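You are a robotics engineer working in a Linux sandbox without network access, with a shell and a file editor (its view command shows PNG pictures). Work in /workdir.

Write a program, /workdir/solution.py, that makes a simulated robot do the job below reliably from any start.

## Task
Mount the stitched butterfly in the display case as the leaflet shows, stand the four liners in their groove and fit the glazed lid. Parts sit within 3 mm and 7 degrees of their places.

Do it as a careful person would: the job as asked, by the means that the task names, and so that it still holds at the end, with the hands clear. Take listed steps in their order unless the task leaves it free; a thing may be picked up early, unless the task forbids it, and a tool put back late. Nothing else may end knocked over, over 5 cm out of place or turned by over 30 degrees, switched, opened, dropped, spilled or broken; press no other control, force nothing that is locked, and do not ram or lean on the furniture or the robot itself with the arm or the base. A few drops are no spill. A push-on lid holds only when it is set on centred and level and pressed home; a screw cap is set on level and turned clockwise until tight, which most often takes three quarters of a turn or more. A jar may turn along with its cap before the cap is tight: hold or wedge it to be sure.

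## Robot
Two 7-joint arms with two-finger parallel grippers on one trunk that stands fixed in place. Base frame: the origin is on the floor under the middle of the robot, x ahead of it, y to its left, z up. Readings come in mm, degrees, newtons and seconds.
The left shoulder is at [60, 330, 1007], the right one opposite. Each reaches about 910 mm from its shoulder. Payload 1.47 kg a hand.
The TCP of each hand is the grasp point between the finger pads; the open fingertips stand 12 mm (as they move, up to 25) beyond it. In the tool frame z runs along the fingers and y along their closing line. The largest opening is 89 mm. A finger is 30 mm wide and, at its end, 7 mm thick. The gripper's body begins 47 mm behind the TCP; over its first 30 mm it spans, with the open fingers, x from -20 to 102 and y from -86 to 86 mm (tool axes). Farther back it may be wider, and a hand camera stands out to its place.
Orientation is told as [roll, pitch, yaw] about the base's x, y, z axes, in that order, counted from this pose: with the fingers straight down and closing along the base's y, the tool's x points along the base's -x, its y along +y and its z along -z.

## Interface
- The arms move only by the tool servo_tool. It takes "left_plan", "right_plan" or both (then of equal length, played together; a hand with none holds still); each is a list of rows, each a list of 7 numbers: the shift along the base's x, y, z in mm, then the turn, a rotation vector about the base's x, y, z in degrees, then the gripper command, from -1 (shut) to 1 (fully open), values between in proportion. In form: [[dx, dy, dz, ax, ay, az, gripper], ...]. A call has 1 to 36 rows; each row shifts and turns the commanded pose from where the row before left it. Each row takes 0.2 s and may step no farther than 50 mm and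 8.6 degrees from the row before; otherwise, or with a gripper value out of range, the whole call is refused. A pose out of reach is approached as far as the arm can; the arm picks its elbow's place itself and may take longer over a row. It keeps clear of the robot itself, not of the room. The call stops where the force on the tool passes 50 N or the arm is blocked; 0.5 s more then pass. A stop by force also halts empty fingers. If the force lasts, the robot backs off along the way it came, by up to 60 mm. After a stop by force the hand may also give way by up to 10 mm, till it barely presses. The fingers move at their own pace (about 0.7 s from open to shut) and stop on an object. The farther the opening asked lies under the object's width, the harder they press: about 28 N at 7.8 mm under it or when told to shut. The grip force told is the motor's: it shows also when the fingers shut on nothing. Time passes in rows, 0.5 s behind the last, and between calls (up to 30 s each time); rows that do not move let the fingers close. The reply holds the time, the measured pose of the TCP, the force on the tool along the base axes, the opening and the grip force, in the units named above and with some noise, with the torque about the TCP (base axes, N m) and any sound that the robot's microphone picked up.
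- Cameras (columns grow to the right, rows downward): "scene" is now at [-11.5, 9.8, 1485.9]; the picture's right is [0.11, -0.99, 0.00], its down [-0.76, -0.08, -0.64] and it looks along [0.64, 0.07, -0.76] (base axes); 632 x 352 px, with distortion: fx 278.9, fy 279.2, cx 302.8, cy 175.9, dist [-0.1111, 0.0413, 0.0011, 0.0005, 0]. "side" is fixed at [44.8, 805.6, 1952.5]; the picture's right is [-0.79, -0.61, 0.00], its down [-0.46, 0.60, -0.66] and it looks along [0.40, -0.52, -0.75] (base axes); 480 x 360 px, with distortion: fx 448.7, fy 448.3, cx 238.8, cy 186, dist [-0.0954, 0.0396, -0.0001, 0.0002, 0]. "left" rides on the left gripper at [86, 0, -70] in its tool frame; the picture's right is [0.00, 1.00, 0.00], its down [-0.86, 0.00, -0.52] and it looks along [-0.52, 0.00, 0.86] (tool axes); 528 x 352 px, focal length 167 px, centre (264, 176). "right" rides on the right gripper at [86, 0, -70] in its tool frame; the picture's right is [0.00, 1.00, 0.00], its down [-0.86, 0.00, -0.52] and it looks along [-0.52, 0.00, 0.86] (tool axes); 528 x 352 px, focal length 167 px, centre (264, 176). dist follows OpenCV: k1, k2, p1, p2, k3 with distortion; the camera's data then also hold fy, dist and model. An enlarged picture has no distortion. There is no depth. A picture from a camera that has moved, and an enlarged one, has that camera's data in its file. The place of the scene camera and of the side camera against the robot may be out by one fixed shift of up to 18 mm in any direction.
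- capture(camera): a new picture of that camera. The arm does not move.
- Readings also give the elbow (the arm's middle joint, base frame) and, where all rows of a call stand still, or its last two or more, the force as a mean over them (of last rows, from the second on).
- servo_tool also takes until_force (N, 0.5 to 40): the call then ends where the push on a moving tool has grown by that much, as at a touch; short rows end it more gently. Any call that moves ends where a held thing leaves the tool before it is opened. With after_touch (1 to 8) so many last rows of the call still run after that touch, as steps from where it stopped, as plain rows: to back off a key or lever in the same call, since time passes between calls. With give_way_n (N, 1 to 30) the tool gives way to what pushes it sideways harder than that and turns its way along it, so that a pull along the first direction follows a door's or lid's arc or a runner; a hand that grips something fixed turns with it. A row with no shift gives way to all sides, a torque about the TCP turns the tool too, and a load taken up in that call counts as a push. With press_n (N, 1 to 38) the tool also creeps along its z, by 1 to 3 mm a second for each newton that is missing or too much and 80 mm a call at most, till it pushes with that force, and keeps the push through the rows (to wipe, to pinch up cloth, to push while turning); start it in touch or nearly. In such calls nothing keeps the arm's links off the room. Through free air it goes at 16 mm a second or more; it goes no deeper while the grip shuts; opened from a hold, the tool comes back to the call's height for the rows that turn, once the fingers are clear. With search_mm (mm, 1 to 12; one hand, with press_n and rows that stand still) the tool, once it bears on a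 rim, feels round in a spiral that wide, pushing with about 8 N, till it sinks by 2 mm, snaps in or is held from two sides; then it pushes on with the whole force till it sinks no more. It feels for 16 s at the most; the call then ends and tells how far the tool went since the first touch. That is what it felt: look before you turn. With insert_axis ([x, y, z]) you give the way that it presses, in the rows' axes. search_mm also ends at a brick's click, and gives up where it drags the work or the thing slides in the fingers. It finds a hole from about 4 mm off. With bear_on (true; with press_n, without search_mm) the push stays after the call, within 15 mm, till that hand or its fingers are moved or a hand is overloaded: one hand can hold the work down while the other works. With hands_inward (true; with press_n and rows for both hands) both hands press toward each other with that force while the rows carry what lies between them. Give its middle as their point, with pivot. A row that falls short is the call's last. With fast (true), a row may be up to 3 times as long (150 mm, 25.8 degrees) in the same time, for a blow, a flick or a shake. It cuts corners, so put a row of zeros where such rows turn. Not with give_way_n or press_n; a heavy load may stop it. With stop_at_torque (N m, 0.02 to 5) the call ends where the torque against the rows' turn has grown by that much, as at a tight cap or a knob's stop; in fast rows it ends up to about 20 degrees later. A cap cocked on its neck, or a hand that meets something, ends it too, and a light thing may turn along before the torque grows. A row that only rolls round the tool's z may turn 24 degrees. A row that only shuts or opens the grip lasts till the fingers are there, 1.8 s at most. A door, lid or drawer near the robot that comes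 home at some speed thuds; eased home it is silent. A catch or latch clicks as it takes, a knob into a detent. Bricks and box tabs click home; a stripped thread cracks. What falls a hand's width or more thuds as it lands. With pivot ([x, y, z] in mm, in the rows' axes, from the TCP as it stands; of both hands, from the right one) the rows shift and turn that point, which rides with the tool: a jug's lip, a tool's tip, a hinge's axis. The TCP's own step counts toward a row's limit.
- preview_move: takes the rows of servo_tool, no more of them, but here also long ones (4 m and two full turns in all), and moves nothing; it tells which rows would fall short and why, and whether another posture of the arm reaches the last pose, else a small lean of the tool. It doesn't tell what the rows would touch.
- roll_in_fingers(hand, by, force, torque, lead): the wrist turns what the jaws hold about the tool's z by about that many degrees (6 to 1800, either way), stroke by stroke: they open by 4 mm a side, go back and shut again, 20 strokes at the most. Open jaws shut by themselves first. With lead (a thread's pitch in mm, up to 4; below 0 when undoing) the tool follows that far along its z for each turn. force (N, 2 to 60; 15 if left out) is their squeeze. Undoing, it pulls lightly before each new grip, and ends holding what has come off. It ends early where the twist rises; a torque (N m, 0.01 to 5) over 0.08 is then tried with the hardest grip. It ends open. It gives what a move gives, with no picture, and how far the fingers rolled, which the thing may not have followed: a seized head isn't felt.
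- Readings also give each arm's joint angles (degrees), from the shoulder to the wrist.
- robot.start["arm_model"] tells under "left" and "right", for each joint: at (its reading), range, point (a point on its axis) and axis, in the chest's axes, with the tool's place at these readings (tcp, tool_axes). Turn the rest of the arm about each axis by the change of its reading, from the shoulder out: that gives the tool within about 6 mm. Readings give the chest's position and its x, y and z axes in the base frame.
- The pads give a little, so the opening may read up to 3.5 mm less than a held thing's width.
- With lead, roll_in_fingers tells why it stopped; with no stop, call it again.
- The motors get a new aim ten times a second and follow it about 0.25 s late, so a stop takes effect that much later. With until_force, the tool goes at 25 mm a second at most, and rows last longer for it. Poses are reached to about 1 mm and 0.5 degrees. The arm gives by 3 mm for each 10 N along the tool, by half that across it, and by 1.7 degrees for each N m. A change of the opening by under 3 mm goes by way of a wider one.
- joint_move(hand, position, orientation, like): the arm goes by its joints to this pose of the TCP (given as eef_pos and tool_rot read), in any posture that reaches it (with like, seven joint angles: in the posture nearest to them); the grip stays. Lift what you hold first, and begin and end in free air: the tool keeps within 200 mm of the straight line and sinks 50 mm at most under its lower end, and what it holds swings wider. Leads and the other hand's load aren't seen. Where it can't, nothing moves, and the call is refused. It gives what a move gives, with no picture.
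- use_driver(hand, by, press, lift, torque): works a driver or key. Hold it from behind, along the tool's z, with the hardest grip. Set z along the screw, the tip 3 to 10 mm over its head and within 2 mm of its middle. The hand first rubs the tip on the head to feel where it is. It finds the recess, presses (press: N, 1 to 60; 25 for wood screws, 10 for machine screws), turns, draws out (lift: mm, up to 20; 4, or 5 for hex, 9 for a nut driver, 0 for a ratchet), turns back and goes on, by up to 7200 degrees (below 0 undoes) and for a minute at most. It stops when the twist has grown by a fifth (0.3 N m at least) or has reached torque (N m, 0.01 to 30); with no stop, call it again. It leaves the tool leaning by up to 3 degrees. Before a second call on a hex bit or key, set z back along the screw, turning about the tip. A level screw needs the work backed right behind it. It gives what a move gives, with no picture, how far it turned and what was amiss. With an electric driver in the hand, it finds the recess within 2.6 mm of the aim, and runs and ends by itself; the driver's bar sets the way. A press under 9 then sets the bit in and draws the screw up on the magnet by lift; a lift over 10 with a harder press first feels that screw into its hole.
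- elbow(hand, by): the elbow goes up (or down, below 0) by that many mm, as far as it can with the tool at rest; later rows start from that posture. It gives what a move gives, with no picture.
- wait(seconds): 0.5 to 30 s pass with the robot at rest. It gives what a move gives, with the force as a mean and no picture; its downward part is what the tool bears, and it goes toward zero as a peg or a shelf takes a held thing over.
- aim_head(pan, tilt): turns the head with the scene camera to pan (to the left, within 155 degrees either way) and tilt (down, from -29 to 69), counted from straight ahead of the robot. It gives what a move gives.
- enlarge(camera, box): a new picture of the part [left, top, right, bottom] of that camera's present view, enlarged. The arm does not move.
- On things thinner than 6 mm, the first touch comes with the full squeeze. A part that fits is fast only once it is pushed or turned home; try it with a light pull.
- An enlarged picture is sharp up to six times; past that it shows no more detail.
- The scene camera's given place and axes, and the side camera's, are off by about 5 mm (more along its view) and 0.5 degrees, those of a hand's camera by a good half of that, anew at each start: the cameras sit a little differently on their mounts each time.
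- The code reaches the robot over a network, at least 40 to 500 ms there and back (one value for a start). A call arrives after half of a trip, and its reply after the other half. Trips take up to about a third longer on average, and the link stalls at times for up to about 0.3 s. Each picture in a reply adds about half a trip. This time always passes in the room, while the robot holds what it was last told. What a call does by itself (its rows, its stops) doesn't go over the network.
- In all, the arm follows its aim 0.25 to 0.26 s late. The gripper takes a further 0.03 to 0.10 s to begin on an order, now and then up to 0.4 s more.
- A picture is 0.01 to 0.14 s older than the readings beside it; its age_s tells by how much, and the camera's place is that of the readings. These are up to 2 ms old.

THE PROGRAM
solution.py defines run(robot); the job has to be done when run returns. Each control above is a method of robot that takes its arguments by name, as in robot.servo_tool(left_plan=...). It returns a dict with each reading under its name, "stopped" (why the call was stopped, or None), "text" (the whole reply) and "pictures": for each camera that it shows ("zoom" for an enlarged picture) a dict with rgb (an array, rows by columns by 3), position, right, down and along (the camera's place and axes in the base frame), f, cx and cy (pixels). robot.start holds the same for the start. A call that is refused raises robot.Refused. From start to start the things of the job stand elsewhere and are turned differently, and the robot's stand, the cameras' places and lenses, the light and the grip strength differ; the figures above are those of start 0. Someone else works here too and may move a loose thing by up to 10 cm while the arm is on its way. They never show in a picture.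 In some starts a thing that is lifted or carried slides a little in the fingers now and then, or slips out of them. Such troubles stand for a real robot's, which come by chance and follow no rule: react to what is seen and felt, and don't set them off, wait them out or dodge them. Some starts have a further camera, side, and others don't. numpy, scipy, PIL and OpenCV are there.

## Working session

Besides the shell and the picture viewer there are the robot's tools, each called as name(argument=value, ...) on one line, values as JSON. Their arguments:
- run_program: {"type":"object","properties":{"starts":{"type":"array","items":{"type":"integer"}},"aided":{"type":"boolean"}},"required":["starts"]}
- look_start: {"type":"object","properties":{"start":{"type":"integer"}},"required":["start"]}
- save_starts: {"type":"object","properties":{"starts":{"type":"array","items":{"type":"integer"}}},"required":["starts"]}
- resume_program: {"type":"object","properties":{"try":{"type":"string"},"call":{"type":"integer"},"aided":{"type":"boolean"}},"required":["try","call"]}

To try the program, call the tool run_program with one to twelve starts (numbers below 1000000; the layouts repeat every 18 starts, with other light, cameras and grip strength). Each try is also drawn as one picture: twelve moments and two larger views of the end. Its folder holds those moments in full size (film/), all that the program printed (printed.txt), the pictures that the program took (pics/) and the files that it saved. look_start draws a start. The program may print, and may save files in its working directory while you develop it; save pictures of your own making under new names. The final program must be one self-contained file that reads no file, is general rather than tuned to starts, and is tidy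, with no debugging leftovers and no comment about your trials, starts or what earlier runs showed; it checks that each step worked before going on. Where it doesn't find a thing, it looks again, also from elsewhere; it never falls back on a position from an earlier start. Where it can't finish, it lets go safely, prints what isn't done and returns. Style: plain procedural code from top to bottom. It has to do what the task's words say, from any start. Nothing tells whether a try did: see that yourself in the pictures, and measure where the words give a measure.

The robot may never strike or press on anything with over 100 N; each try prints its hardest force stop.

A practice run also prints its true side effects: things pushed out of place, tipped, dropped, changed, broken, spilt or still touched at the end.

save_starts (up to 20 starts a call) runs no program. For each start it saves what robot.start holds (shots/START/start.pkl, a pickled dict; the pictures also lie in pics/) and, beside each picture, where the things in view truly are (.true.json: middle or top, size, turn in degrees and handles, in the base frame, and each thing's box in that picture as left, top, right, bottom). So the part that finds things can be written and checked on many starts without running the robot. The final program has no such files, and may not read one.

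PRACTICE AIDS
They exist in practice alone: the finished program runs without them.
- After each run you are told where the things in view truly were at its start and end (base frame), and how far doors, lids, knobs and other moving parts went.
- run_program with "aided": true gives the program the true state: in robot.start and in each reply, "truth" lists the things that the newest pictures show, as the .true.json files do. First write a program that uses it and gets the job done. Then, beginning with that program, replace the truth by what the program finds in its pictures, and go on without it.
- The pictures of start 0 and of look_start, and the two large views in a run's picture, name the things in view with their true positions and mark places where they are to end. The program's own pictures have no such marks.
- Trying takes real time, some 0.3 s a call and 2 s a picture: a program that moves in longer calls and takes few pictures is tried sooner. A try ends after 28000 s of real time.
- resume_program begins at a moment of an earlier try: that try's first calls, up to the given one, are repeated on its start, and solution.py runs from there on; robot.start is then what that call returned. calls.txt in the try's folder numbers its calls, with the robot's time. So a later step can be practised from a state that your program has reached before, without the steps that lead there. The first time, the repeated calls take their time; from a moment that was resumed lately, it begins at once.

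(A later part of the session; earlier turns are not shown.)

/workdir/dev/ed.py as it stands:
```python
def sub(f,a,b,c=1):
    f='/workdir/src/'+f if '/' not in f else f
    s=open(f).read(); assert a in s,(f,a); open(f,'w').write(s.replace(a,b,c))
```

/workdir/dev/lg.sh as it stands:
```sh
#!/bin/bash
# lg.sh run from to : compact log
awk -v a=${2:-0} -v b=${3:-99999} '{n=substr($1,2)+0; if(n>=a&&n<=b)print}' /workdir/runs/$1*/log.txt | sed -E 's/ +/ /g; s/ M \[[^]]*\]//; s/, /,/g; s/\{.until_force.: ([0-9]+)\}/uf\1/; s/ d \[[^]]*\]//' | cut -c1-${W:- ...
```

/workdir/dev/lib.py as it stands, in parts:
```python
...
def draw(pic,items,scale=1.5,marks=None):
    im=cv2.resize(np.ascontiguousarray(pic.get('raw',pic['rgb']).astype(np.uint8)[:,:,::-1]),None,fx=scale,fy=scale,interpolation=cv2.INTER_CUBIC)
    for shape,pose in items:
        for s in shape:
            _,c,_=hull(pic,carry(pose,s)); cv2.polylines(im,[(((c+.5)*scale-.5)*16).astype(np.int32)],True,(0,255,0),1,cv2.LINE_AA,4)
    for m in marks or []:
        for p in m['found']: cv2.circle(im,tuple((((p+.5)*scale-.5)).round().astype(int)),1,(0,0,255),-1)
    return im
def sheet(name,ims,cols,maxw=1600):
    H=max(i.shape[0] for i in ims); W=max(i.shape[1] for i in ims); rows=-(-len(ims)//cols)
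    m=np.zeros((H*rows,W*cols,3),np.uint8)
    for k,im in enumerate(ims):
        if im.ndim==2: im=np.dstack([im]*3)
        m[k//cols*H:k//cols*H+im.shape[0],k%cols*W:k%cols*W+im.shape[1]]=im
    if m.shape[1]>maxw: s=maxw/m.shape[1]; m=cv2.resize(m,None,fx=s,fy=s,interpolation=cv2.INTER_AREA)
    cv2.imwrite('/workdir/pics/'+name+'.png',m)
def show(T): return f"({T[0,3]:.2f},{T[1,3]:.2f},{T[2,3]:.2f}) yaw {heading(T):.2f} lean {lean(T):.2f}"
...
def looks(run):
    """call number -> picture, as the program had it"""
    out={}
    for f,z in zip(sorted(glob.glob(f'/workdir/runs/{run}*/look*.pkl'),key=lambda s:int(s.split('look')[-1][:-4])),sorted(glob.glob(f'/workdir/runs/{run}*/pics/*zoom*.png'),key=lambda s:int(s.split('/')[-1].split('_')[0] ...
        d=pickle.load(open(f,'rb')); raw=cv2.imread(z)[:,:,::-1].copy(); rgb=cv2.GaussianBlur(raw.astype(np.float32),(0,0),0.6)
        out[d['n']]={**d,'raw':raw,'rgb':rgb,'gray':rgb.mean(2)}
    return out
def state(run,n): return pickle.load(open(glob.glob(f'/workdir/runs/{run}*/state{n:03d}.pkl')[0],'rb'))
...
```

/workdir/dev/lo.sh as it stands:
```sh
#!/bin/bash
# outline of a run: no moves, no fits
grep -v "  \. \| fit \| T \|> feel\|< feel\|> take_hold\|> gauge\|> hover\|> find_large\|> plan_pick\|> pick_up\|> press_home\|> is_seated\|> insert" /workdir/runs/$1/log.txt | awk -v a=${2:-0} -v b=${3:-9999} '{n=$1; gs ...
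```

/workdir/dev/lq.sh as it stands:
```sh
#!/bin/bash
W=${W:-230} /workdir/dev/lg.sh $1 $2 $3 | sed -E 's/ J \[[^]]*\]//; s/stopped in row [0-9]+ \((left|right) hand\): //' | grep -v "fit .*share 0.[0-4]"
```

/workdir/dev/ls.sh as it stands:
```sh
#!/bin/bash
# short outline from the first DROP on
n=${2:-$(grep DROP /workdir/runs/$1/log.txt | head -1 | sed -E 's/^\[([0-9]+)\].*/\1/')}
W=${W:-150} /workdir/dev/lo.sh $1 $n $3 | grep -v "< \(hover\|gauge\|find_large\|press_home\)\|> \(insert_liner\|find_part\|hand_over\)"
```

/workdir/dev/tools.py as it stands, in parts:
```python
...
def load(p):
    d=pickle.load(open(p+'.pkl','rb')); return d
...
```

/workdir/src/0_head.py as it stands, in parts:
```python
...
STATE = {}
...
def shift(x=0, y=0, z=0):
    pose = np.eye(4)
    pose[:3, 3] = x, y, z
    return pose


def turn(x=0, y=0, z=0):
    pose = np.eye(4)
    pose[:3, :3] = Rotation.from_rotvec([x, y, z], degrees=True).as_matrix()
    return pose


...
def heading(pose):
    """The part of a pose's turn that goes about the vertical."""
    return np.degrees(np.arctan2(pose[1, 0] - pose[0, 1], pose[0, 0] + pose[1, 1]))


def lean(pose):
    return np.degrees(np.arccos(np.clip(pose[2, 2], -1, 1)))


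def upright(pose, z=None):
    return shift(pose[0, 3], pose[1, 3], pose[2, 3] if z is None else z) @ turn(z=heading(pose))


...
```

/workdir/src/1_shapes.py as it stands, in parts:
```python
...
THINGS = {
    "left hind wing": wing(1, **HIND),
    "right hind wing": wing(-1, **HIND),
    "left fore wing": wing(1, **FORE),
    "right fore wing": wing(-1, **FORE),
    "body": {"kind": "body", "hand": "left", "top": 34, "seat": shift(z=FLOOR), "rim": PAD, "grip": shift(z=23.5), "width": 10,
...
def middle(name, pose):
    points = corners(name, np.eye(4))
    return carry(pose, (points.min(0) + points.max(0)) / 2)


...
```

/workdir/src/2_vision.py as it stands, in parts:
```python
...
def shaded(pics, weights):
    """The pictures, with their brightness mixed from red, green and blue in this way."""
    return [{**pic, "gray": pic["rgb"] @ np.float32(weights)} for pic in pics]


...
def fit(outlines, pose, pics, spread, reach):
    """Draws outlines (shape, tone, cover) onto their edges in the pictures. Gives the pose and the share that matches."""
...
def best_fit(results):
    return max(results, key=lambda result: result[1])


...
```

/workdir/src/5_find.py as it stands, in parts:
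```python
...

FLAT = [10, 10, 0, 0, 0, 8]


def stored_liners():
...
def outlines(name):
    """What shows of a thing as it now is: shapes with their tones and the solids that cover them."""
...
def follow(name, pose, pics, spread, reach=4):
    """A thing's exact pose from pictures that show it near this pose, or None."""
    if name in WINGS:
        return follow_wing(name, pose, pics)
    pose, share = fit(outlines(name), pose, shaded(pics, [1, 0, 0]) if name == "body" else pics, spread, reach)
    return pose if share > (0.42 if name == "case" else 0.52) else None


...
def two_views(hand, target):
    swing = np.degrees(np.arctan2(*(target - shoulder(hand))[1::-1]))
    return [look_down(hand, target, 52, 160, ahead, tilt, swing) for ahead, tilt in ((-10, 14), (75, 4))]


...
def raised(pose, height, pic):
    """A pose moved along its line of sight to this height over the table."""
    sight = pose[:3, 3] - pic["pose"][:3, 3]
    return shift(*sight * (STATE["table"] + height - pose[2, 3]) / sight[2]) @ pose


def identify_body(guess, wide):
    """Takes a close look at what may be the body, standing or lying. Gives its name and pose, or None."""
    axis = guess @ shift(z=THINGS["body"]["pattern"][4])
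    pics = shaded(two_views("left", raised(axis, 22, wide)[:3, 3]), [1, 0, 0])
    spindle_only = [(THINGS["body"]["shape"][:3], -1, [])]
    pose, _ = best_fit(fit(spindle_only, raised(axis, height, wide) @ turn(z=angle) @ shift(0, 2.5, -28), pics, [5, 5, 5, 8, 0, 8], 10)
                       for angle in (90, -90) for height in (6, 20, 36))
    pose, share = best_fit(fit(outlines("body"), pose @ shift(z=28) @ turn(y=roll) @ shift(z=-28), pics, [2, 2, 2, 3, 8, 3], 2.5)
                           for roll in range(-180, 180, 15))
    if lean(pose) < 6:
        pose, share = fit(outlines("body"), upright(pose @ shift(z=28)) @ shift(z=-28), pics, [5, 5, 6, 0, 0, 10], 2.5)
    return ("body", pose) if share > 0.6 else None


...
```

View /workdir/pics/b2.png

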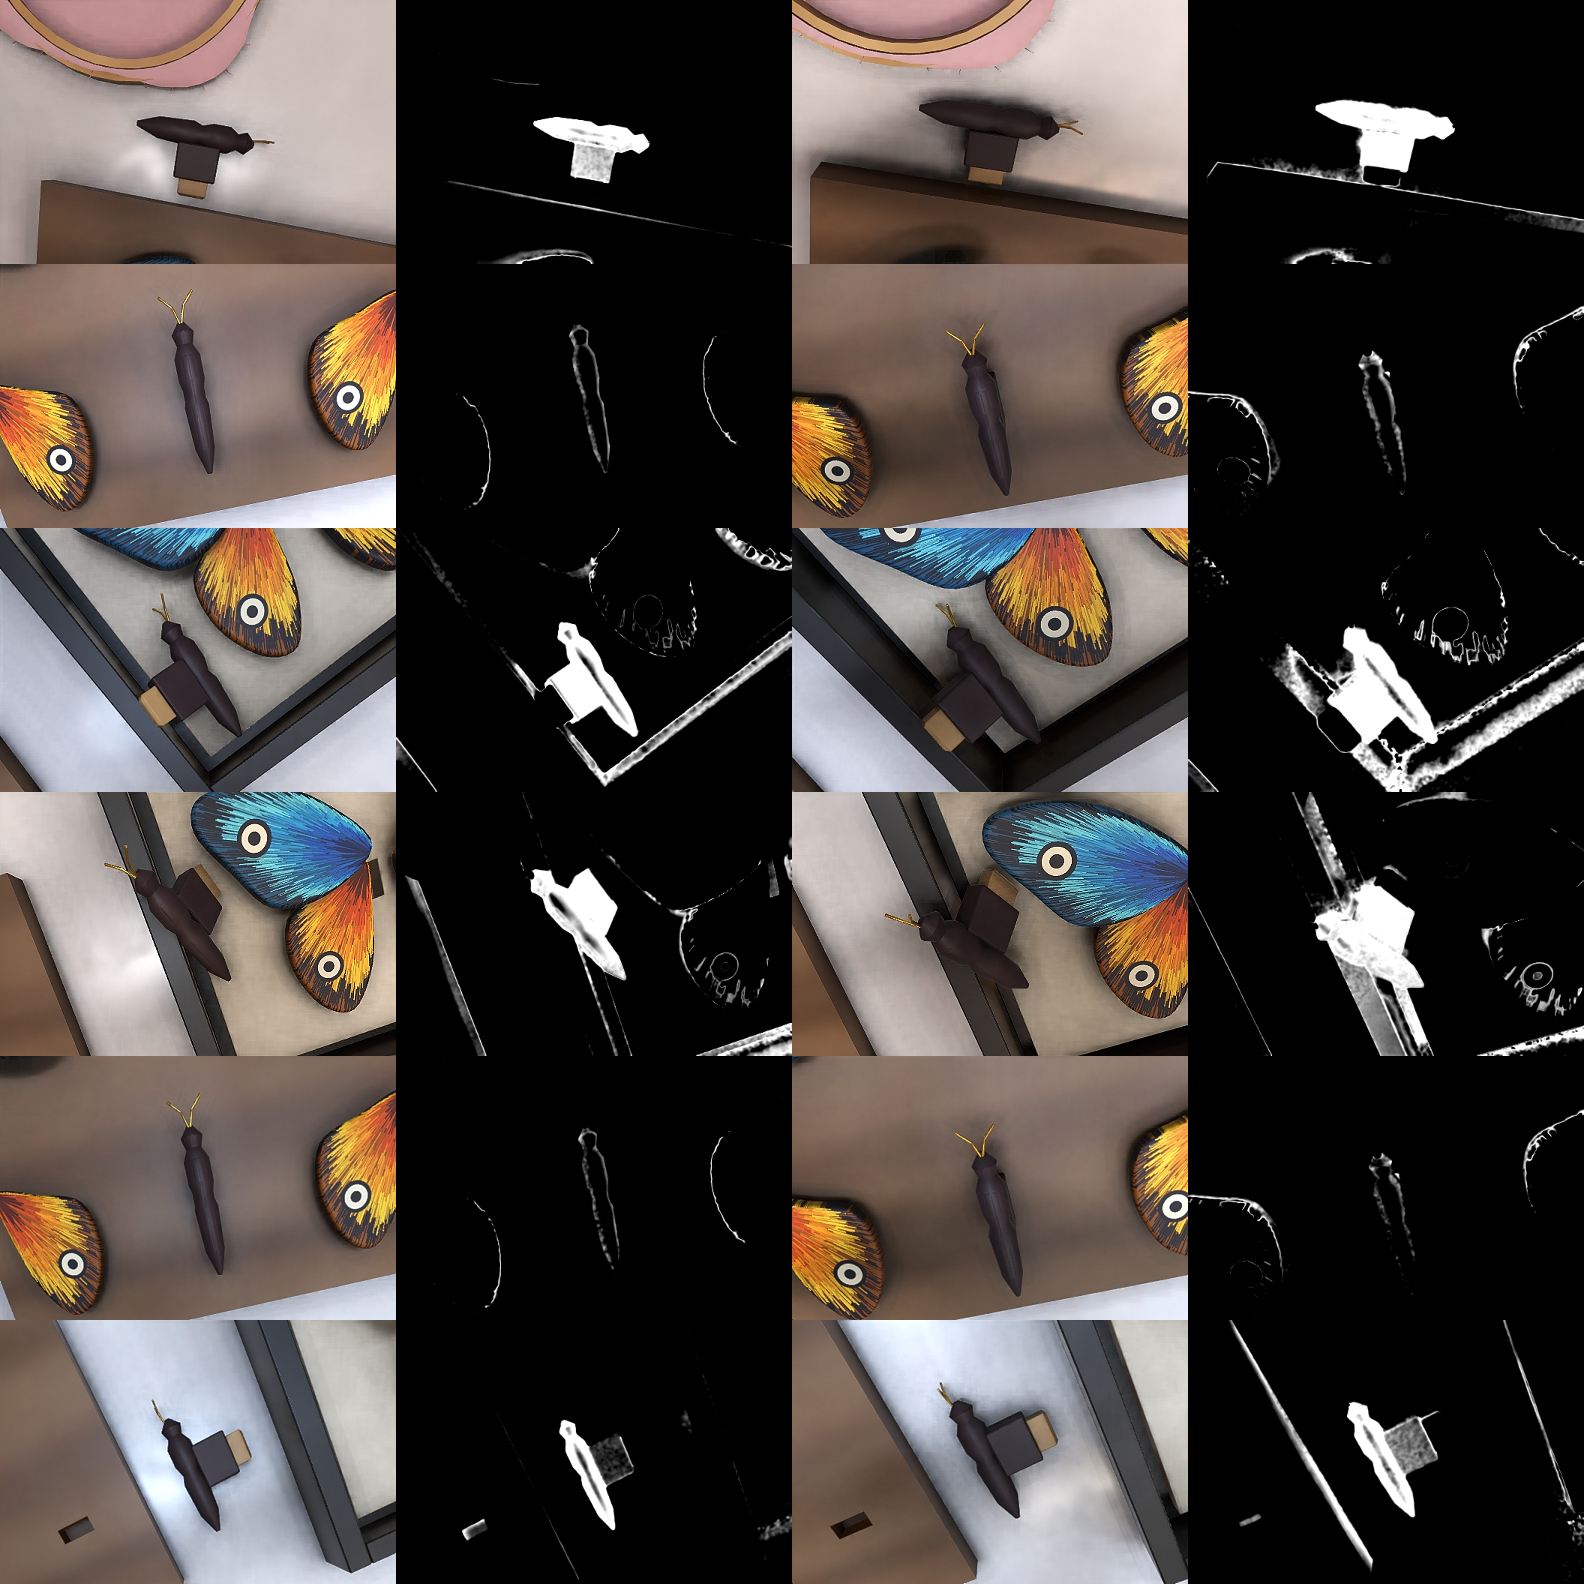

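```bash
cd /workdir/dev; cat > v9.py <<'E'
from lib import *
import sys,time
sel=pickle.load(open('/tmp/bodysel.pkl','rb')); STATE['table']=740
W=eval(sys.argv[1])
def ident(guess,wide,pics,W):
    axis = guess @ shift(z=THINGS["body"]["pattern"][4])
    pics = shaded(pics, W)
    spindle_only = [(THINGS["body"]["shape"][:3], -1, [])]
    pose, s0 = best_fit(fit(spindle_only, raised(axis, height, wide) @ turn(z=angle) @ shift(0, 2.5, -28), pics, [5, 5, 5, 8, 0, 8], 10)
                       for angle in (75,105, -75,-105) for height in (6, 20, 36))
    pose, share = best_fit(fit(outlines("body"), pose @ shift(z=28) @ turn(y=roll) @ shift(z=-28), pics, [2, 2, 2, 3, 8, 3], 2.5)
                           for roll in range(-180, 180, 15))
    s1=share
    if lean(pose) < 6:
        pose, share = fit(outlines("body"), upright(pose @ shift(z=28)) @ shift(z=-28), pics, [5, 5, 6, 0, 0, 10], 2.5)
    return pose,s0,s1,share
ims=[]
for run,n,guess,truth,good,wide,pics in sel:
    if (run[:3],n) not in (('020',96),('020',93),('023',95),('023',324),('023',344),('023',378),('021',109),('021',94),('020',683),('023',394)): continue
    t=time.time();p,s0,s1,s=ident(guess,wide,pics,W); m=middle('body',p)
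    print(run[:3],run[9:],n,'GOOD' if good else 'bad ',truth if good else '',f"{s0:.2f} {s1:.2f} {s:.2f} {m.round().astype(int)} t{lean(p):.0f}",round(time.time()-t),flush=True)
    ims+=[draw(q,[(THINGS['body']['shape'],p)],0.75) for q in pics]
sheet('b3',ims,4)
E
python3 v9.py [1,0,0] > /tmp/a.txt & sleep 3; python3 v9.py [-1,3,-1] ; wait; cat /tmp/a.txt
```

```text
020 18 96 bad   0.56 0.57 0.57 [685 294 762] t169 10
020 22 93 GOOD [500, 199, 763, -95, 0] 0.67 0.71 0.65 [500 198 761] t0 8
020 28 683 bad   0.12 0.14 0.14 [396 382 767] t41 9
021 108 109 bad   0.46 0.52 0.52 [693 301 766] t103 10
021 124 94 bad   0.41 0.52 0.52 [583 313 757] t147 8
023 28 324 GOOD [570, 129, 767, -92, 51] 0.43 0.85 0.85 [570 129 768] t52 7
023 28 344 GOOD [570, 129, 767, -92, 51] 0.43 0.66 0.66 [573 131 770] t53 9
023 28 378 bad   0.50 0.60 0.60 [533 407 743] t9 7
023 28 394 bad   0.09 0.15 0.15 [392 361 769] t43 7
023 29 95 GOOD [602, 205, 763, -90, 0] 0.66 0.71 0.66 [602 206 760] t0 8
020 18 96 bad   0.59 0.62 0.62 [687 293 781] t164 9
020 22 93 GOOD [500, 199, 763, -95, 0] 0.65 0.70 0.63 [500 198 761] t0 8
020 28 683 bad   0.10 0.14 0.14 [392 377 759] t33 9
021 108 109 bad   0.53 0.55 0.55 [690 288 748] t12 9
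021 124 94 bad   0.50 0.53 0.53 [575 314 757] t142 7
023 28 324 GOOD [570, 129, 767, -92, 51] 0.39 0.81 0.81 [570 129 768] t52 7
023 28 344 GOOD [570, 129, 767, -92, 51] 0.39 0.50 0.50 [573 132 769] t42 8
023 28 378 bad   0.47 0.56 0.56 [533 407 743] t9 6
023 28 394 bad   0.11 0.19 0.19 [386 365 753] t21 7
023 29 95 GOOD [602, 205, 763, -90, 0] 0.66 0.67 0.65 [603 206 762] t0 7
```

View /workdir/pics/b3.png

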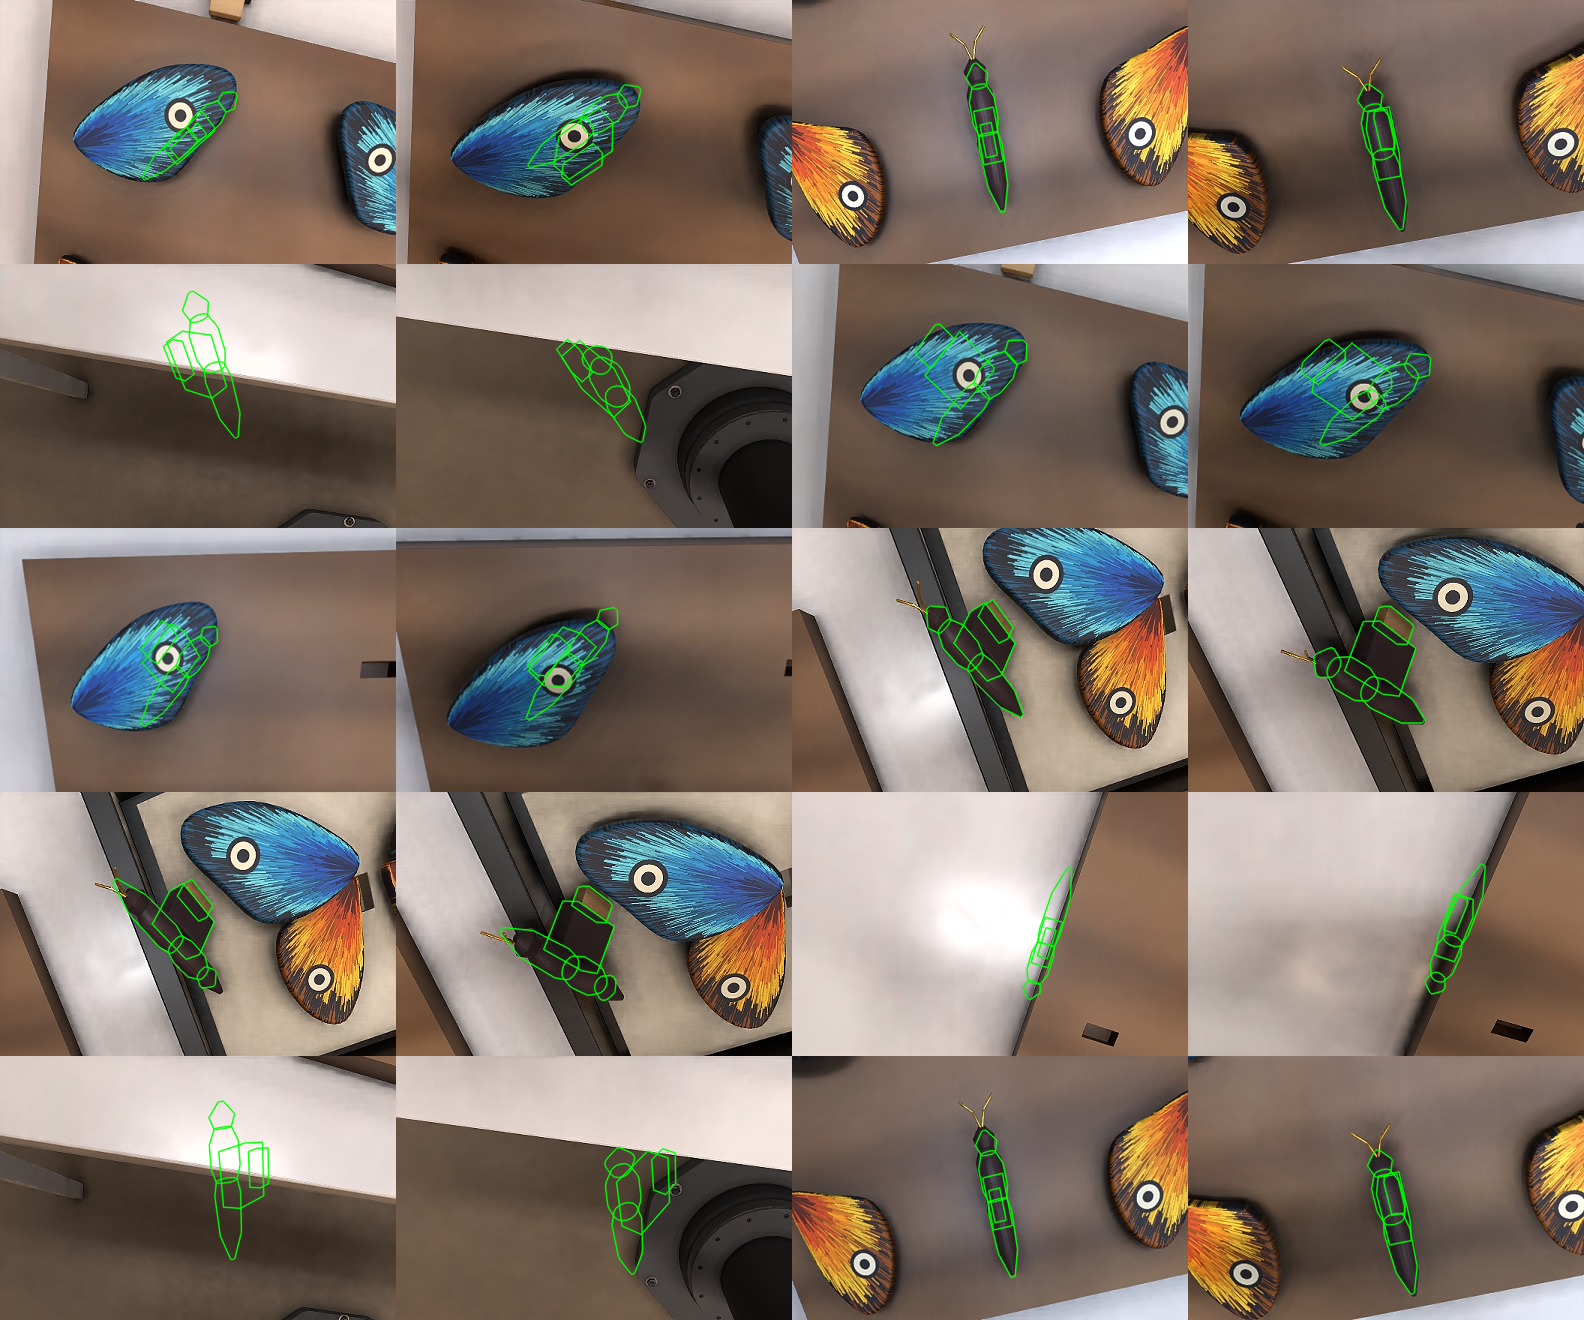

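```bash
cd /workdir/dev; python3 - <<'E'
from lib import *
sel=pickle.load(open('/tmp/bodysel.pkl','rb')); STATE['table']=740
ims=[]
for run,n,guess,truth,good,wide,pics in sel:
    if (run[:3],n) not in (('020',93),('023',95),('022',95),('023',102)): continue
    P=shaded(pics,[1,0,0])
    p0=shift(truth[0],truth[1],746)@turn(z=truth[3])
    p0=p0@shift(0,-4,0)@shift(0,6,0)
    for q in ([P[0]],[P[1]],P):
        p,s=best_fit(fit(outlines('body'),p0@shift(0,dy,0),q,[5,5,0 if len(q)==1 else 5,0,0,5],4) for dy in(-2,0,2))
        print(run,n,len(q),show(p),round(s,2))
    print([ (k,v.round(2)) for k,v in state(run,[int(f[-7:-4]) for f in sorted(glob.glob(f'/workdir/runs/{run}/state*'))][3])['mount'].items()])
    ims+=[draw(q,[(THINGS['body']['shape'][:3],p)],2.0)[:, 300:700] for q in pics]
sheet('b3',ims,4)
E
```

```text
020_start22 93 1 (503.97,198.00,746.00) yaw -94.04 lean 0.00 0.91
020_start22 93 1 (502.60,197.28,746.00) yaw -93.86 lean 0.00 0.98
020_start22 93 2 (504.00,197.89,745.63) yaw -93.81 lean 0.00 0.64Traceback (most recent call last):
  File "<stdin>", line 12, in <module>
IndexError: list index out of range
```

View /workdir/pics/b3.png

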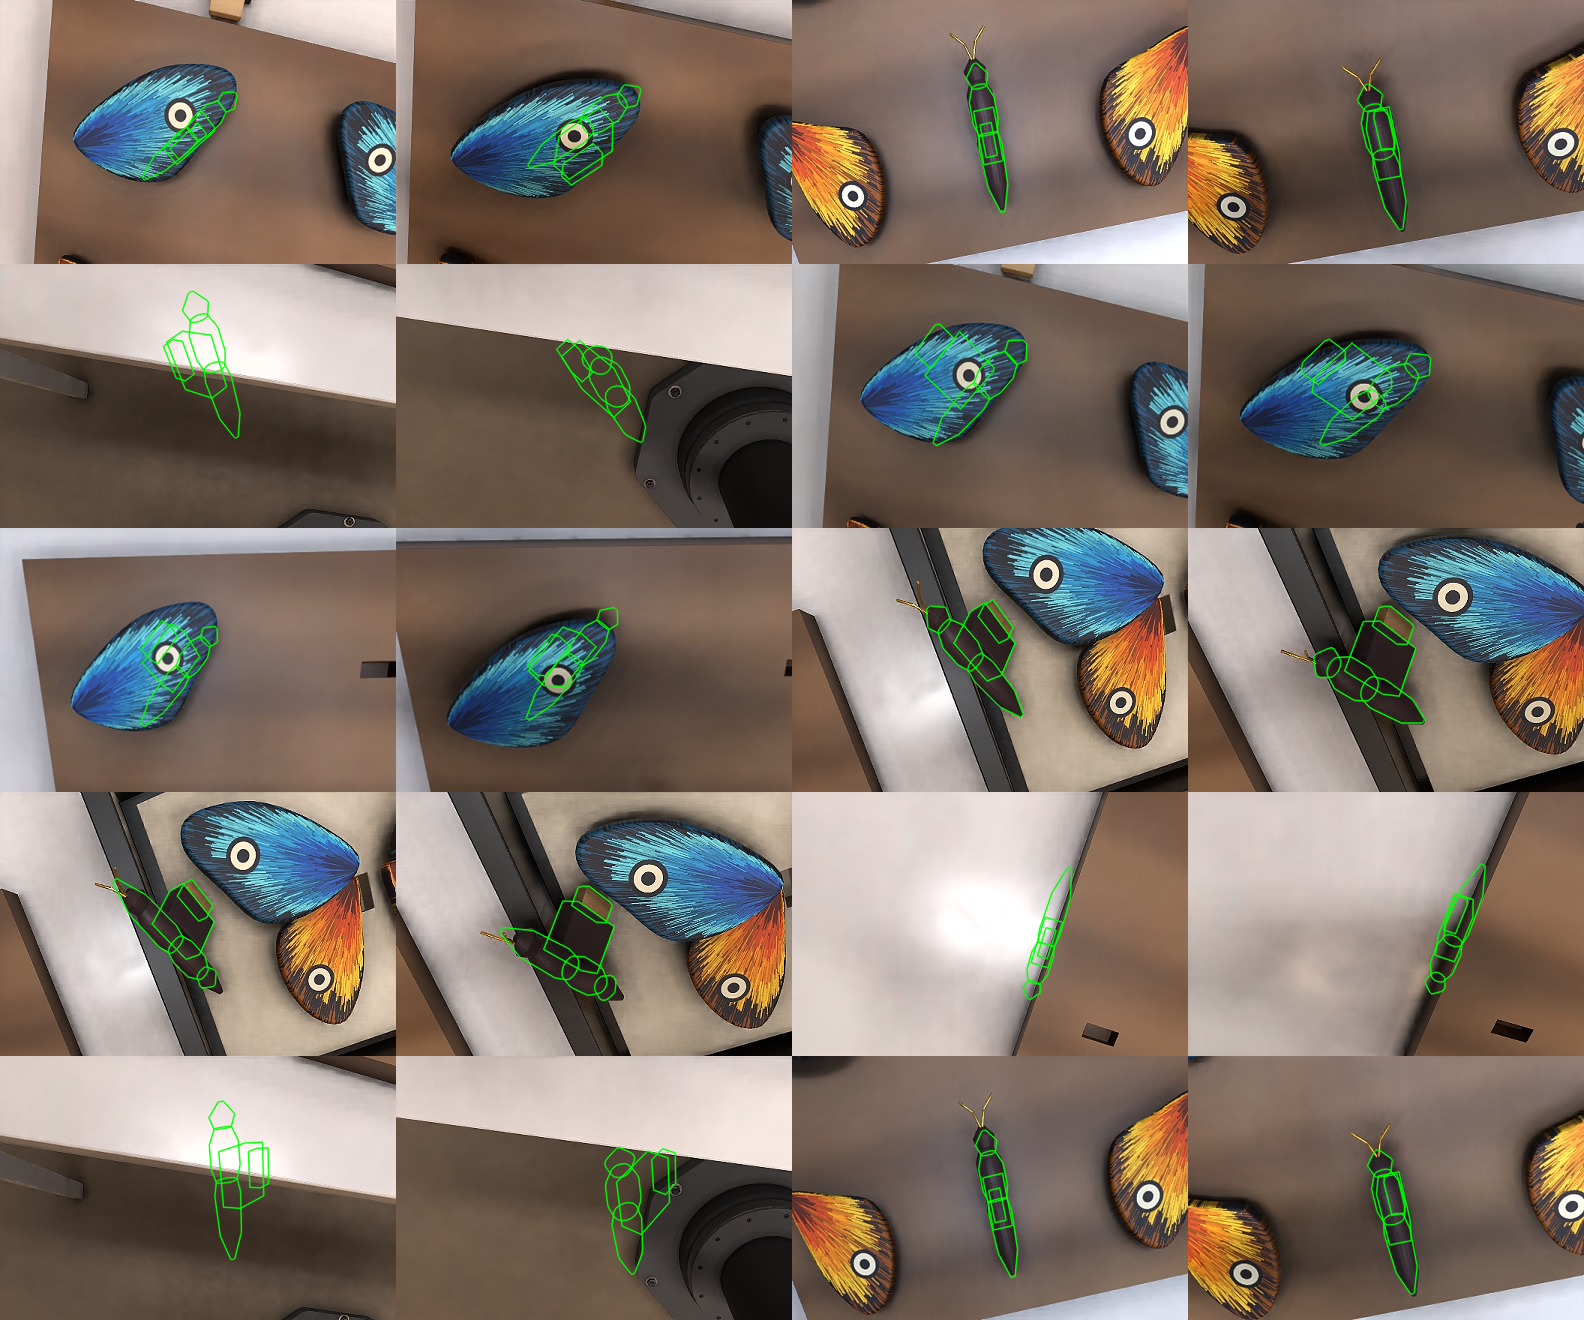

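```bash
cd /workdir/dev; cat > v9.py <<'E'
from lib import *
import sys,time
sel=pickle.load(open('/tmp/bodysel.pkl','rb')); STATE['table']=740
W=eval(sys.argv[1])
def ident(guess,wide,pics,W):
    axis = guess @ shift(z=THINGS["body"]["pattern"][4])
    pics = shaded(pics, W)
    spindle_only = [(THINGS["body"]["shape"][:3], -1, [])]
    pose, s0 = best_fit(fit(spindle_only, raised(axis, height, wide) @ turn(z=angle) @ shift(0, 2.5, -28), pics, [5, 5, 5, 8, 0, 8], 10)
                       for angle in (75,105, -75,-105) for height in (6, 20, 36))
    pose, share = best_fit(fit(outlines("body"), pose @ shift(z=28) @ turn(y=roll) @ shift(z=-28), pics, [2, 2, 2, 3, 8, 3], 2.5)
                           for roll in range(-180, 180, 15))
    pose, share = best_fit(fit(outlines("body"), pose @ turn(z=angle), pics, [2, 2, 2, 3, 8, 3], 2.5) for angle in (0,180))
    s1=share
    if lean(pose) < 6:
        pose, share = fit(outlines("body"), upright(pose @ shift(z=28)) @ shift(z=-28), pics, [5, 5, 6, 0, 0, 10], 2.5)
    ss=[fit(outlines("body"), pose, [pic], [1, 1, 1, 0, 0, 0], 1.5)[1] for pic in pics]
    return pose,s1,share,ss
for run,n,guess,truth,good,wide,pics in sel:
    if good and (run[:3],n) not in (('020',104),('020',93),('020',618),('023',95),('023',324),('023',344),('023',267),('023',357),('020',94)): continue
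    if not good and (run[:3],n) not in (('020',96),('023',378),('021',109),('021',94),('020',651),('023',348),('020',622),('023',329)): continue
    t=time.time();p,s0,s1,ss=ident(guess,wide,pics,W); m=middle('body',p)
    print(run[:3],run[9:],n,'GOOD' if good else 'bad ',truth if good else '',f"{s0:.2f} {s1:.2f} {np.round(ss,2)} {m.round().astype(int)} y{heading(p):.0f} t{lean(p):.0f}",round(time.time()-t),flush=True)
E
python3 v9.py [1,0,0] > /tmp/a.txt & python3 v9.py [-1,3,-1] ; wait; echo; cat /tmp/a.txt
```

```text
020 18 96 bad   0.54 0.54 [0.55 0.54] [688 289 762] y-86 t171 12
020 18 104 GOOD [751, 273, 745, 165, 87] 0.90 0.90 [1.   0.91] [751 271 745] y165 t88 9
020 22 93 GOOD [500, 199, 763, -95, 0] 0.71 0.65 [0.91 1.  ] [500 198 761] y-94 t0 9
020 28 94 GOOD [667, 278, 757, -174, 0] 0.96 0.96 [0.91 1.  ] [665 276 758] y-173 t7 8
020 28 618 GOOD [608, 138, 789, -6, 179] 0.88 0.88 [0.84 0.9 ] [607 136 790] y113 t179 9
020 28 622 bad   0.55 0.55 [0.63 0.45] [796 206 771] y124 t174 11
020 28 651 bad   0.36 0.36 [0.39 0.48] [485 124 774] y-3 t27 10
020 29 94 GOOD [602, 205, 763, -90, 0] 0.71 0.63 [0.88 1.  ] [602 206 761] y-90 t0 9
021 108 109 bad   0.53 0.53 [0.51 0.58] [693 301 766] y-123 t101 7
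021 124 94 bad   0.50 0.50 [0.55 0.47] [583 313 757] y-167 t147 9
023 22 357 GOOD [532, 6, 767, 90, 120] 0.83 0.83 [0.92 0.84] [533   4 767] y-91 t119 6
023 28 324 GOOD [570, 129, 767, -92, 51] 0.84 0.84 [0.85 0.86] [570 129 768] y-79 t52 8
023 28 329 bad   0.46 0.46 [0.59 0.25] [586 -29 733] y-91 t7 8
023 28 344 GOOD [570, 129, 767, -92, 51] 0.89 0.89 [0.88 0.9 ] [569 129 768] y-80 t52 11
023 28 348 bad   0.46 0.46 [0.63 0.23] [623  64 766] y-112 t173 11
023 28 378 bad   0.56 0.56 [0.49 0.64] [534 407 743] y87 t12 10
023 29 95 GOOD [602, 205, 763, -90, 0] 0.70 0.67 [0.96 1.  ] [602 206 760] y-90 t0 10
023 29 267 GOOD [598, 67, 745, -89, 87] 0.81 0.81 [1.   0.81] [599  69 746] y-89 t96 10

020 18 96 bad   0.61 0.61 [0.62 0.6 ] [687 293 781] y60 t164 12
020 18 104 GOOD [751, 273, 745, 165, 87] 0.86 0.86 [1.   0.79] [751 271 745] y165 t88 9
020 22 93 GOOD [500, 199, 763, -95, 0] 0.71 0.63 [0.91 0.98] [500 198 761] y-94 t0 9
020 28 94 GOOD [667, 278, 757, -174, 0] 0.96 0.96 [0.91 1.  ] [665 276 758] y-173 t6 9
020 28 618 GOOD [608, 138, 789, -6, 179] 0.76 0.76 [0.71 0.8 ] [607 136 790] y132 t179 7
020 28 622 bad   0.62 0.62 [0.65 0.51] [794 203 746] y178 t11 10
020 28 651 bad   0.43 0.43 [0.41 0.53] [487 112 739] y-180 t25 11
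020 29 94 GOOD [602, 205, 763, -90, 0] 0.73 0.61 [0.85 1.  ] [602 206 761] y-90 t0 9
021 108 109 bad   0.51 0.51 [0.53 0.5 ] [690 288 748] y35 t12 9
021 124 94 bad   0.58 0.58 [0.56 0.56] [575 314 757] y-39 t142 10
023 22 357 GOOD [532, 6, 767, 90, 120] 0.84 0.84 [0.93 0.82] [533   4 767] y-91 t120 6
023 28 324 GOOD [570, 129, 767, -92, 51] 0.81 0.81 [0.84 0.76] [570 129 768] y-79 t52 9
023 28 329 bad   0.48 0.49 [0.66 0.33] [590 -29 742] y-93 t0 11
023 28 344 GOOD [570, 129, 767, -92, 51] 0.84 0.84 [0.9  0.85] [569 129 769] y-79 t52 11
023 28 348 bad   0.46 0.46 [0.47 0.41] [627  79 762] y-135 t157 11
023 28 378 bad   0.50 0.50 [0.4  0.59] [533 407 743] y86 t9 10
023 29 95 GOOD [602, 205, 763, -90, 0] 0.68 0.62 [0.97 1.  ] [602 206 760] y-90 t0 11
023 29 267 GOOD [598, 67, 745, -89, 87] 0.80 0.80 [0.99 0.82] [599  69 746] y-89 t95 10
```

```bash
cd /workdir/dev; python3 - <<'E'
from ed import sub
sub('5_find.py','''    pics = shaded(two_views("left", raised(axis, 22, wide)[:3, 3]), [1, 0, 0])''','''    pics = shaded(two_views("left", raised(axis, 22, wide)[:3, 3]), PLUM)''')
sub('5_find.py','''                       for angle in (90, -90) for height in (6, 20, 36))
    pose, share = best_fit(fit(outlines("body"), pose @ shift(z=28) @ turn(y=roll) @ shift(z=-28), pics, [2, 2, 2, 3, 8, 3], 2.5)
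                           for roll in range(-180, 180, 15))
    if lean(pose) < 6:
        pose, share = fit(outlines("body"), upright(pose @ shift(z=28)) @ shift(z=-28), pics, [5, 5, 6, 0, 0, 10], 2.5)
    return ("body", pose) if share > 0.6 else None
''','''                       for angle in (75, 105, -75, -105) for height in (6, 20, 36))
    for turns in ([turn(y=roll) for roll in range(-180, 180, 15)], [turn(z=0), turn(z=180)]):
        pose, _ = best_fit(fit(outlines("body"), pose @ shift(z=28) @ spin @ shift(z=-28), pics, [2, 2, 2, 3, 8, 3], 2.5) for spin in turns)
    if lean(pose) < 8:
        pose, _ = fit(outlines("body"), upright(pose @ shift(z=28)) @ shift(z=-28), pics, [5, 5, 6, 0, 0, 10], 2.5)
    share = np.mean([fit(outlines("body"), pose, [pic], [1, 1, 1, 0, 0, 0], 1.5)[1] for pic in pics])
    return ("body", pose) if share > 0.68 else None
''')
sub('5_find.py','shaded(pics, [1, 0, 0]) if name == "body"','shaded(pics, PLUM) if name == "body"')
sub('5_find.py','FLAT = [10, 10, 0, 0, 0, 8]\n','FLAT = [10, 10, 0, 0, 0, 8]\nPLUM = [-1, 3, -1]\n')
E
./ls.sh 023_start43 | head -60; python3 - <<'E'
from lib import *
L=looks('023_start43')
print([k for k in L if 120<k<200])
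E
```

```text
[2] > make_room
[5] > measure_table
[10] > calibrate right lid
[22] > slide lid [right] [[(-50.0,-75.5,43.8|90.0,0.0),9],[(-50.0,-75.5,43.8|-90.0,0.0),9],[(0.0,-75.5,43.8|90.0,0.0),9]] [(467.0,-461.2,739.8|-76.1,0
[28] < take_hold True 
[33] > slide block [right] [[(0.0,-18.0,54.7|90.0,0.0),6],[(0.0,-18.0,54.7|-90.0,0.0),6]] [(457.5,14.8,739.8|-89.8,0.0),(457.5,-224.6,739.8|-89.8,0.0)
[39] < take_hold True 
[44] > slide case [right] [[(-50.0,-75.0,46.8|90.0,0.0),10],[(-50.0,-75.0,46.8|-90.0,0.0),10],[(0.0,-75.0,46.8|90.0,0.0),10]] [(620.7,-4.5,739.8|-93.5
[50] < take_hold True 
[54] > calibrate left case
[67] > calibrate_head
[74] > identify_wing [left hind wing,right hind wing] (445.6,170.7,739.8|-180.0,0.0)
[78] < identify_wing [left hind wing,(442.4,174.1,746.7|-81.0,0.4)] 
[80] > identify_wing [right hind wing] (429.6,306.7,739.8|-135.0,0.0)
[84] < identify_wing [right hind wing,(422.4,304.5,746.2|-80.8,0.2)] 
[86] > identify_wing [left fore wing,right fore wing] (619.6,236.7,739.8|-10.0,0.0)
[90] < identify_wing [left fore wing,(619.3,235.9,740.8|-147.4,0.1)] 
[92] > identify_wing [right fore wing] (513.6,302.7,739.8|-25.0,0.0)
[96] < identify_wing [right fore wing,(513.7,302.6,746.7|-81.8,0.1)] 
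[98] > identify_body (435.6,238.7,739.8|-180.0,0.0) pic
[102] < identify_body [body,(437.1,239.9,746.7|-81.0,0.0)] 
[102] > mount left hind wing
[109] < take_hold True 
[110] < pick_up [left,(1.7,-4.9,-35.8|8.5,0.0)] 
[112] < insert False 
[113] > set_down left hind wing left (1.7,-4.9,-35.8|8.5,0.0)
[120] > recognise_wing left hind wing (557.9,17.2,739.8|-45.0,0.0)
[131] < recognise_wing [left hind wing,(560.4,30.8,759.2|-101.2,52.2)] 
[131] < plan_pick [left,[[(-36.7,7.7,15.5|-15.0,90.0),7.00],None]] 
[136] < take_hold True 
[138] > set_down left hind wing left (-15.5,1.2,-37.0|15.0,90.0)
[144] < pick_up [None,None] 
[152] > recognise_wing left hind wing (433.5,297.3,739.8|-65.0,0.0)
[168] UNFINISHED the left hind wing isn't to be seen
[122, 125, 128, 131, 146, 148, 150, 152, 154, 156, 158, 160, 162, 164, 166, 168]
```

```bash
cd /workdir/dev; W=200 ./lq.sh 023_start43 109 148 | cut -c1-220; python3 - <<'E'
from lib import *
L=looks('023_start43')
sheet('w43',[draw(L[k],[],1.0) for k in (122,125,128,131,146,148)],3)
E
```

```text
[109] . l 3 [0. 0. 0.] g26 (447.1,175.9,782.4|-89.5,0.4) F [-0.4,0.2,0.2] w 34.9 28.1
[109] < take_hold True 
[110] . l 5 [-0.1 0.1 14. ] g26 (447.0,174.9,796.5|-89.5,0.4) F [-0.9,0.7,0.4] w 34.9 27.3
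[110] < pick_up [left,(1.7,-4.9,-35.8|8.5,0.0)] 
[110] > insert left hind wing left (1.7,-4.9,-35.8|8.5,0.0)
[110] > hover left hind wing left (1.7,-4.9,-35.8|8.5,0.0) (-24.8,-18.8,14.0|0.0,0.0)
[111] . l 15 [ 125.5 -151.5 1.1] g26 (572.5,22.9,798.6|-101.7,0.3) F [0.2,-0.9,0.3] w 25.8 0.0 the held thing left the tool; the commanded pose 
[112] . l 1 [0. 0. 0.] g26 (572.5,22.8,798.6|-101.7,0.3) F [1.2,0.2,0.7] w 25.8 0.1
[112] < hover None 
[112] < insert False 
[113] . l 2 [ 0. 0. 20.] g26 (572.2,21.9,818.3|-101.8,0.2) F [-0.3,-0.9,0.4] w 25.8 0.2
[113] > set_down left hind wing left (1.7,-4.9,-35.8|8.5,0.0)
[114] . l 1 [0. 0. 0.] g26 (572.1,21.9,817.8|-101.8,0.3) F [0.9,0.2,0.9] w 25.8 0.0
[115] . l 3 [0. 0. 0.] g34 (572.1,21.9,817.9|-101.8,0.3) F [0.8,-0.1,0.5] w 33.8 0.1
[116] . l 6 [ 0.2 0. 45. ] g34 (572.6,21.1,863.4|-101.7,0.4) F [-0.1,-0.7,-0.2] w 33.8 0.1
[116] > find_large case left [585.74 -4.53 739.8 ]
[117] . l 5 [-69.5 -24.2 53.5] g89 (503.0,-4.6,916.5|-89.8,18.1) F [-0.8,0.8,-0.3] w 88.9 0.0
[118] T hind wing[557,24,765]y-96t52
[118] fit case [118] (584.8,-3.1,739.8|-92.9,0.0) share 0.93
[118] fit case [118] (584.8,-3.1,739.8|-92.9,0.0) share 0.93
[118] < find_large (584.8,-3.1,739.8|-92.9,0.0) 
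[118] > find_part [left hind wing]
[119] . l 3 [-29. 63.7 50.4] g89 (472.8,63.8,965.8|-90.1,17.9) F [-0.5,0.0,0.3] w 88.9 0.0
[120] > recognise_wing left hind wing (557.9,17.2,739.8|-45.0,0.0)
[121] . l 16 [ 85.2 -24.1 -133.2] g89 (559.3,37.7,834.1|-0.1,0.1) F [-0.4,-0.4,0.1] w 88.9 0.0
[123] . l 15 [ 21.1 -20.6 -1.5] g89 (581.2,18.1,832.3|-90.1,0.0) F [-0.2,0.8,1.0] w 88.9 0.1
[124] . elbow [12.6,36.7,22.9,91.3,-16.5,55.3,40.8] (581.2,18.2,832.3|-90.1,0.0) t 263.3
[126] . l 15 [-23.4 -23.5 0.3] g89 (556.7,-5.8,832.4|-179.8,0.0) F [-0.2,-1.1,0.3] w 88.9 0.1
[127] . elbow [20.2,34.2,16.8,93.8,-11.6,53.7,-48.5] (556.9,-5.8,832.5|-179.8,0.0) t 269.5
[129] . l 15 [-21.5 23.1 0.1] g89 (535.2,15.9,832.9|89.9,0.1) F [0.2,0.0,0.1] w 88.9 0.1
[130] . elbow [12.4,29.9,24.1,102.2,-15.0,51.1,-136.9] (535.9,16.1,833.5|90.0,0.1) t 275.7
[131] < recognise_wing [left hind wing,(560.4,30.8,759.2|-101.2,52.2)] 
[131] > pick_up left hind wing
[131] > plan_pick left hind wing
[131] < plan_pick [left,[[(-36.7,7.7,15.5|-15.0,90.0),7.00],None]] 
[131] > take_hold left hind wing left (-36.7,7.7,15.5|-15.0,90.0) 7.00 False
[132] . l 27 [46.5 53.8 8.1] g16 (583.9,72.5,841.6|-112.9,38.2) F [-0.2,0.3,0.0] w 15.7 0.1
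[133] . l 6 [-10.6 -18.7 -23.6] g16 (572.3,53.7,817.4|-112.9,38.2) F [-0.9,0.4,0.2] w 15.7 0.0
[134] . l 8 [ -6.7 -13.4 -19. ] g16 uf5 (564.1,39.3,800.1|-112.5,38.0) F [-0.2,0.6,0.5] w 15.7 0.0
[135] . l 3 [ 1.5 1. -1.7] g16 uf4 (566.1,39.4,798.1|-112.4,38.1) F [0.4,-0.3,0.8] w 15.7 0.0
[136] . l 3 [0. 0. 0.] g0 (566.2,39.4,798.2|-112.4,38.2) F [0.2,0.5,-0.2] w 7.1 27.8
[136] < take_hold True 
[137] . l 5 [ 4.3 7.5 11. ] g0 (570.8,48.1,808.8|-112.4,38.2) F [0.1,0.3,0.4] w 7.1 27.5
[138] . l 4 [ 0. 0. 50.] g0 (571.8,46.5,859.1|-112.4,38.1) F [0.2,0.4,0.1] w 7.1 27.9
[138] > set_down left hind wing left (-15.5,1.2,-37.0|15.0,90.0)
[139] . l 1 [0. 0. 0.] g0 (571.8,46.4,859.3|-112.4,38.1) F [0.4,0.0,-0.6] w 7.1 28.3
[140] . l 6 [0. 0. 0.] g0 (571.2,47.6,859.5|-112.5,0.3) F [0.0,-0.3,-0.6] w 7.1 27.6
[141] . l 10 [-132.4 120.5 -16.8] g0 (439.7,169.0,842.9|-112.5,0.4) F [0.6,0.4,-0.3] w 7.1 27.7
[142] . l 13 [ 0. 0. -52.] g0 uf4 (438.5,168.4,807.5|-112.6,0.5) F [-1.8,-0.1,1.9] w 7.1 28.3 TOUCH
[143] . l 3 [0. 0. 0.] g15 (439.7,166.9,807.3|-112.5,0.2) F [-0.1,-0.6,0.5] w 14.8 0.1
[144] . l 6 [-0.1 -0.1 45. ] g15 (439.0,168.5,852.8|-112.5,0.2) F [-0.2,0.1,-0.2] w 14.8 0.0
[144] < pick_up [None,None] 
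[144] > find_part [left hind wing]
[145] . l 7 [-58.4 5.5 114.1] g89 (380.2,175.5,967.1|-90.0,17.6) F [-0.1,-0.6,0.2] w 88.9 0.0
[146] T hind wing[443,174,769]y-23t90 hind wing[422,304,755]y-81t0 fore wing[515,303,759]y-81t0 butterfly body[435,239,763]y-81t0
[147] . l 2 [ 0.4 -1.5 -0.2] g89 (381.2,172.7,966.2|-90.1,18.1) F [0.3,-0.8,-0.4] w 88.9 0.0
```

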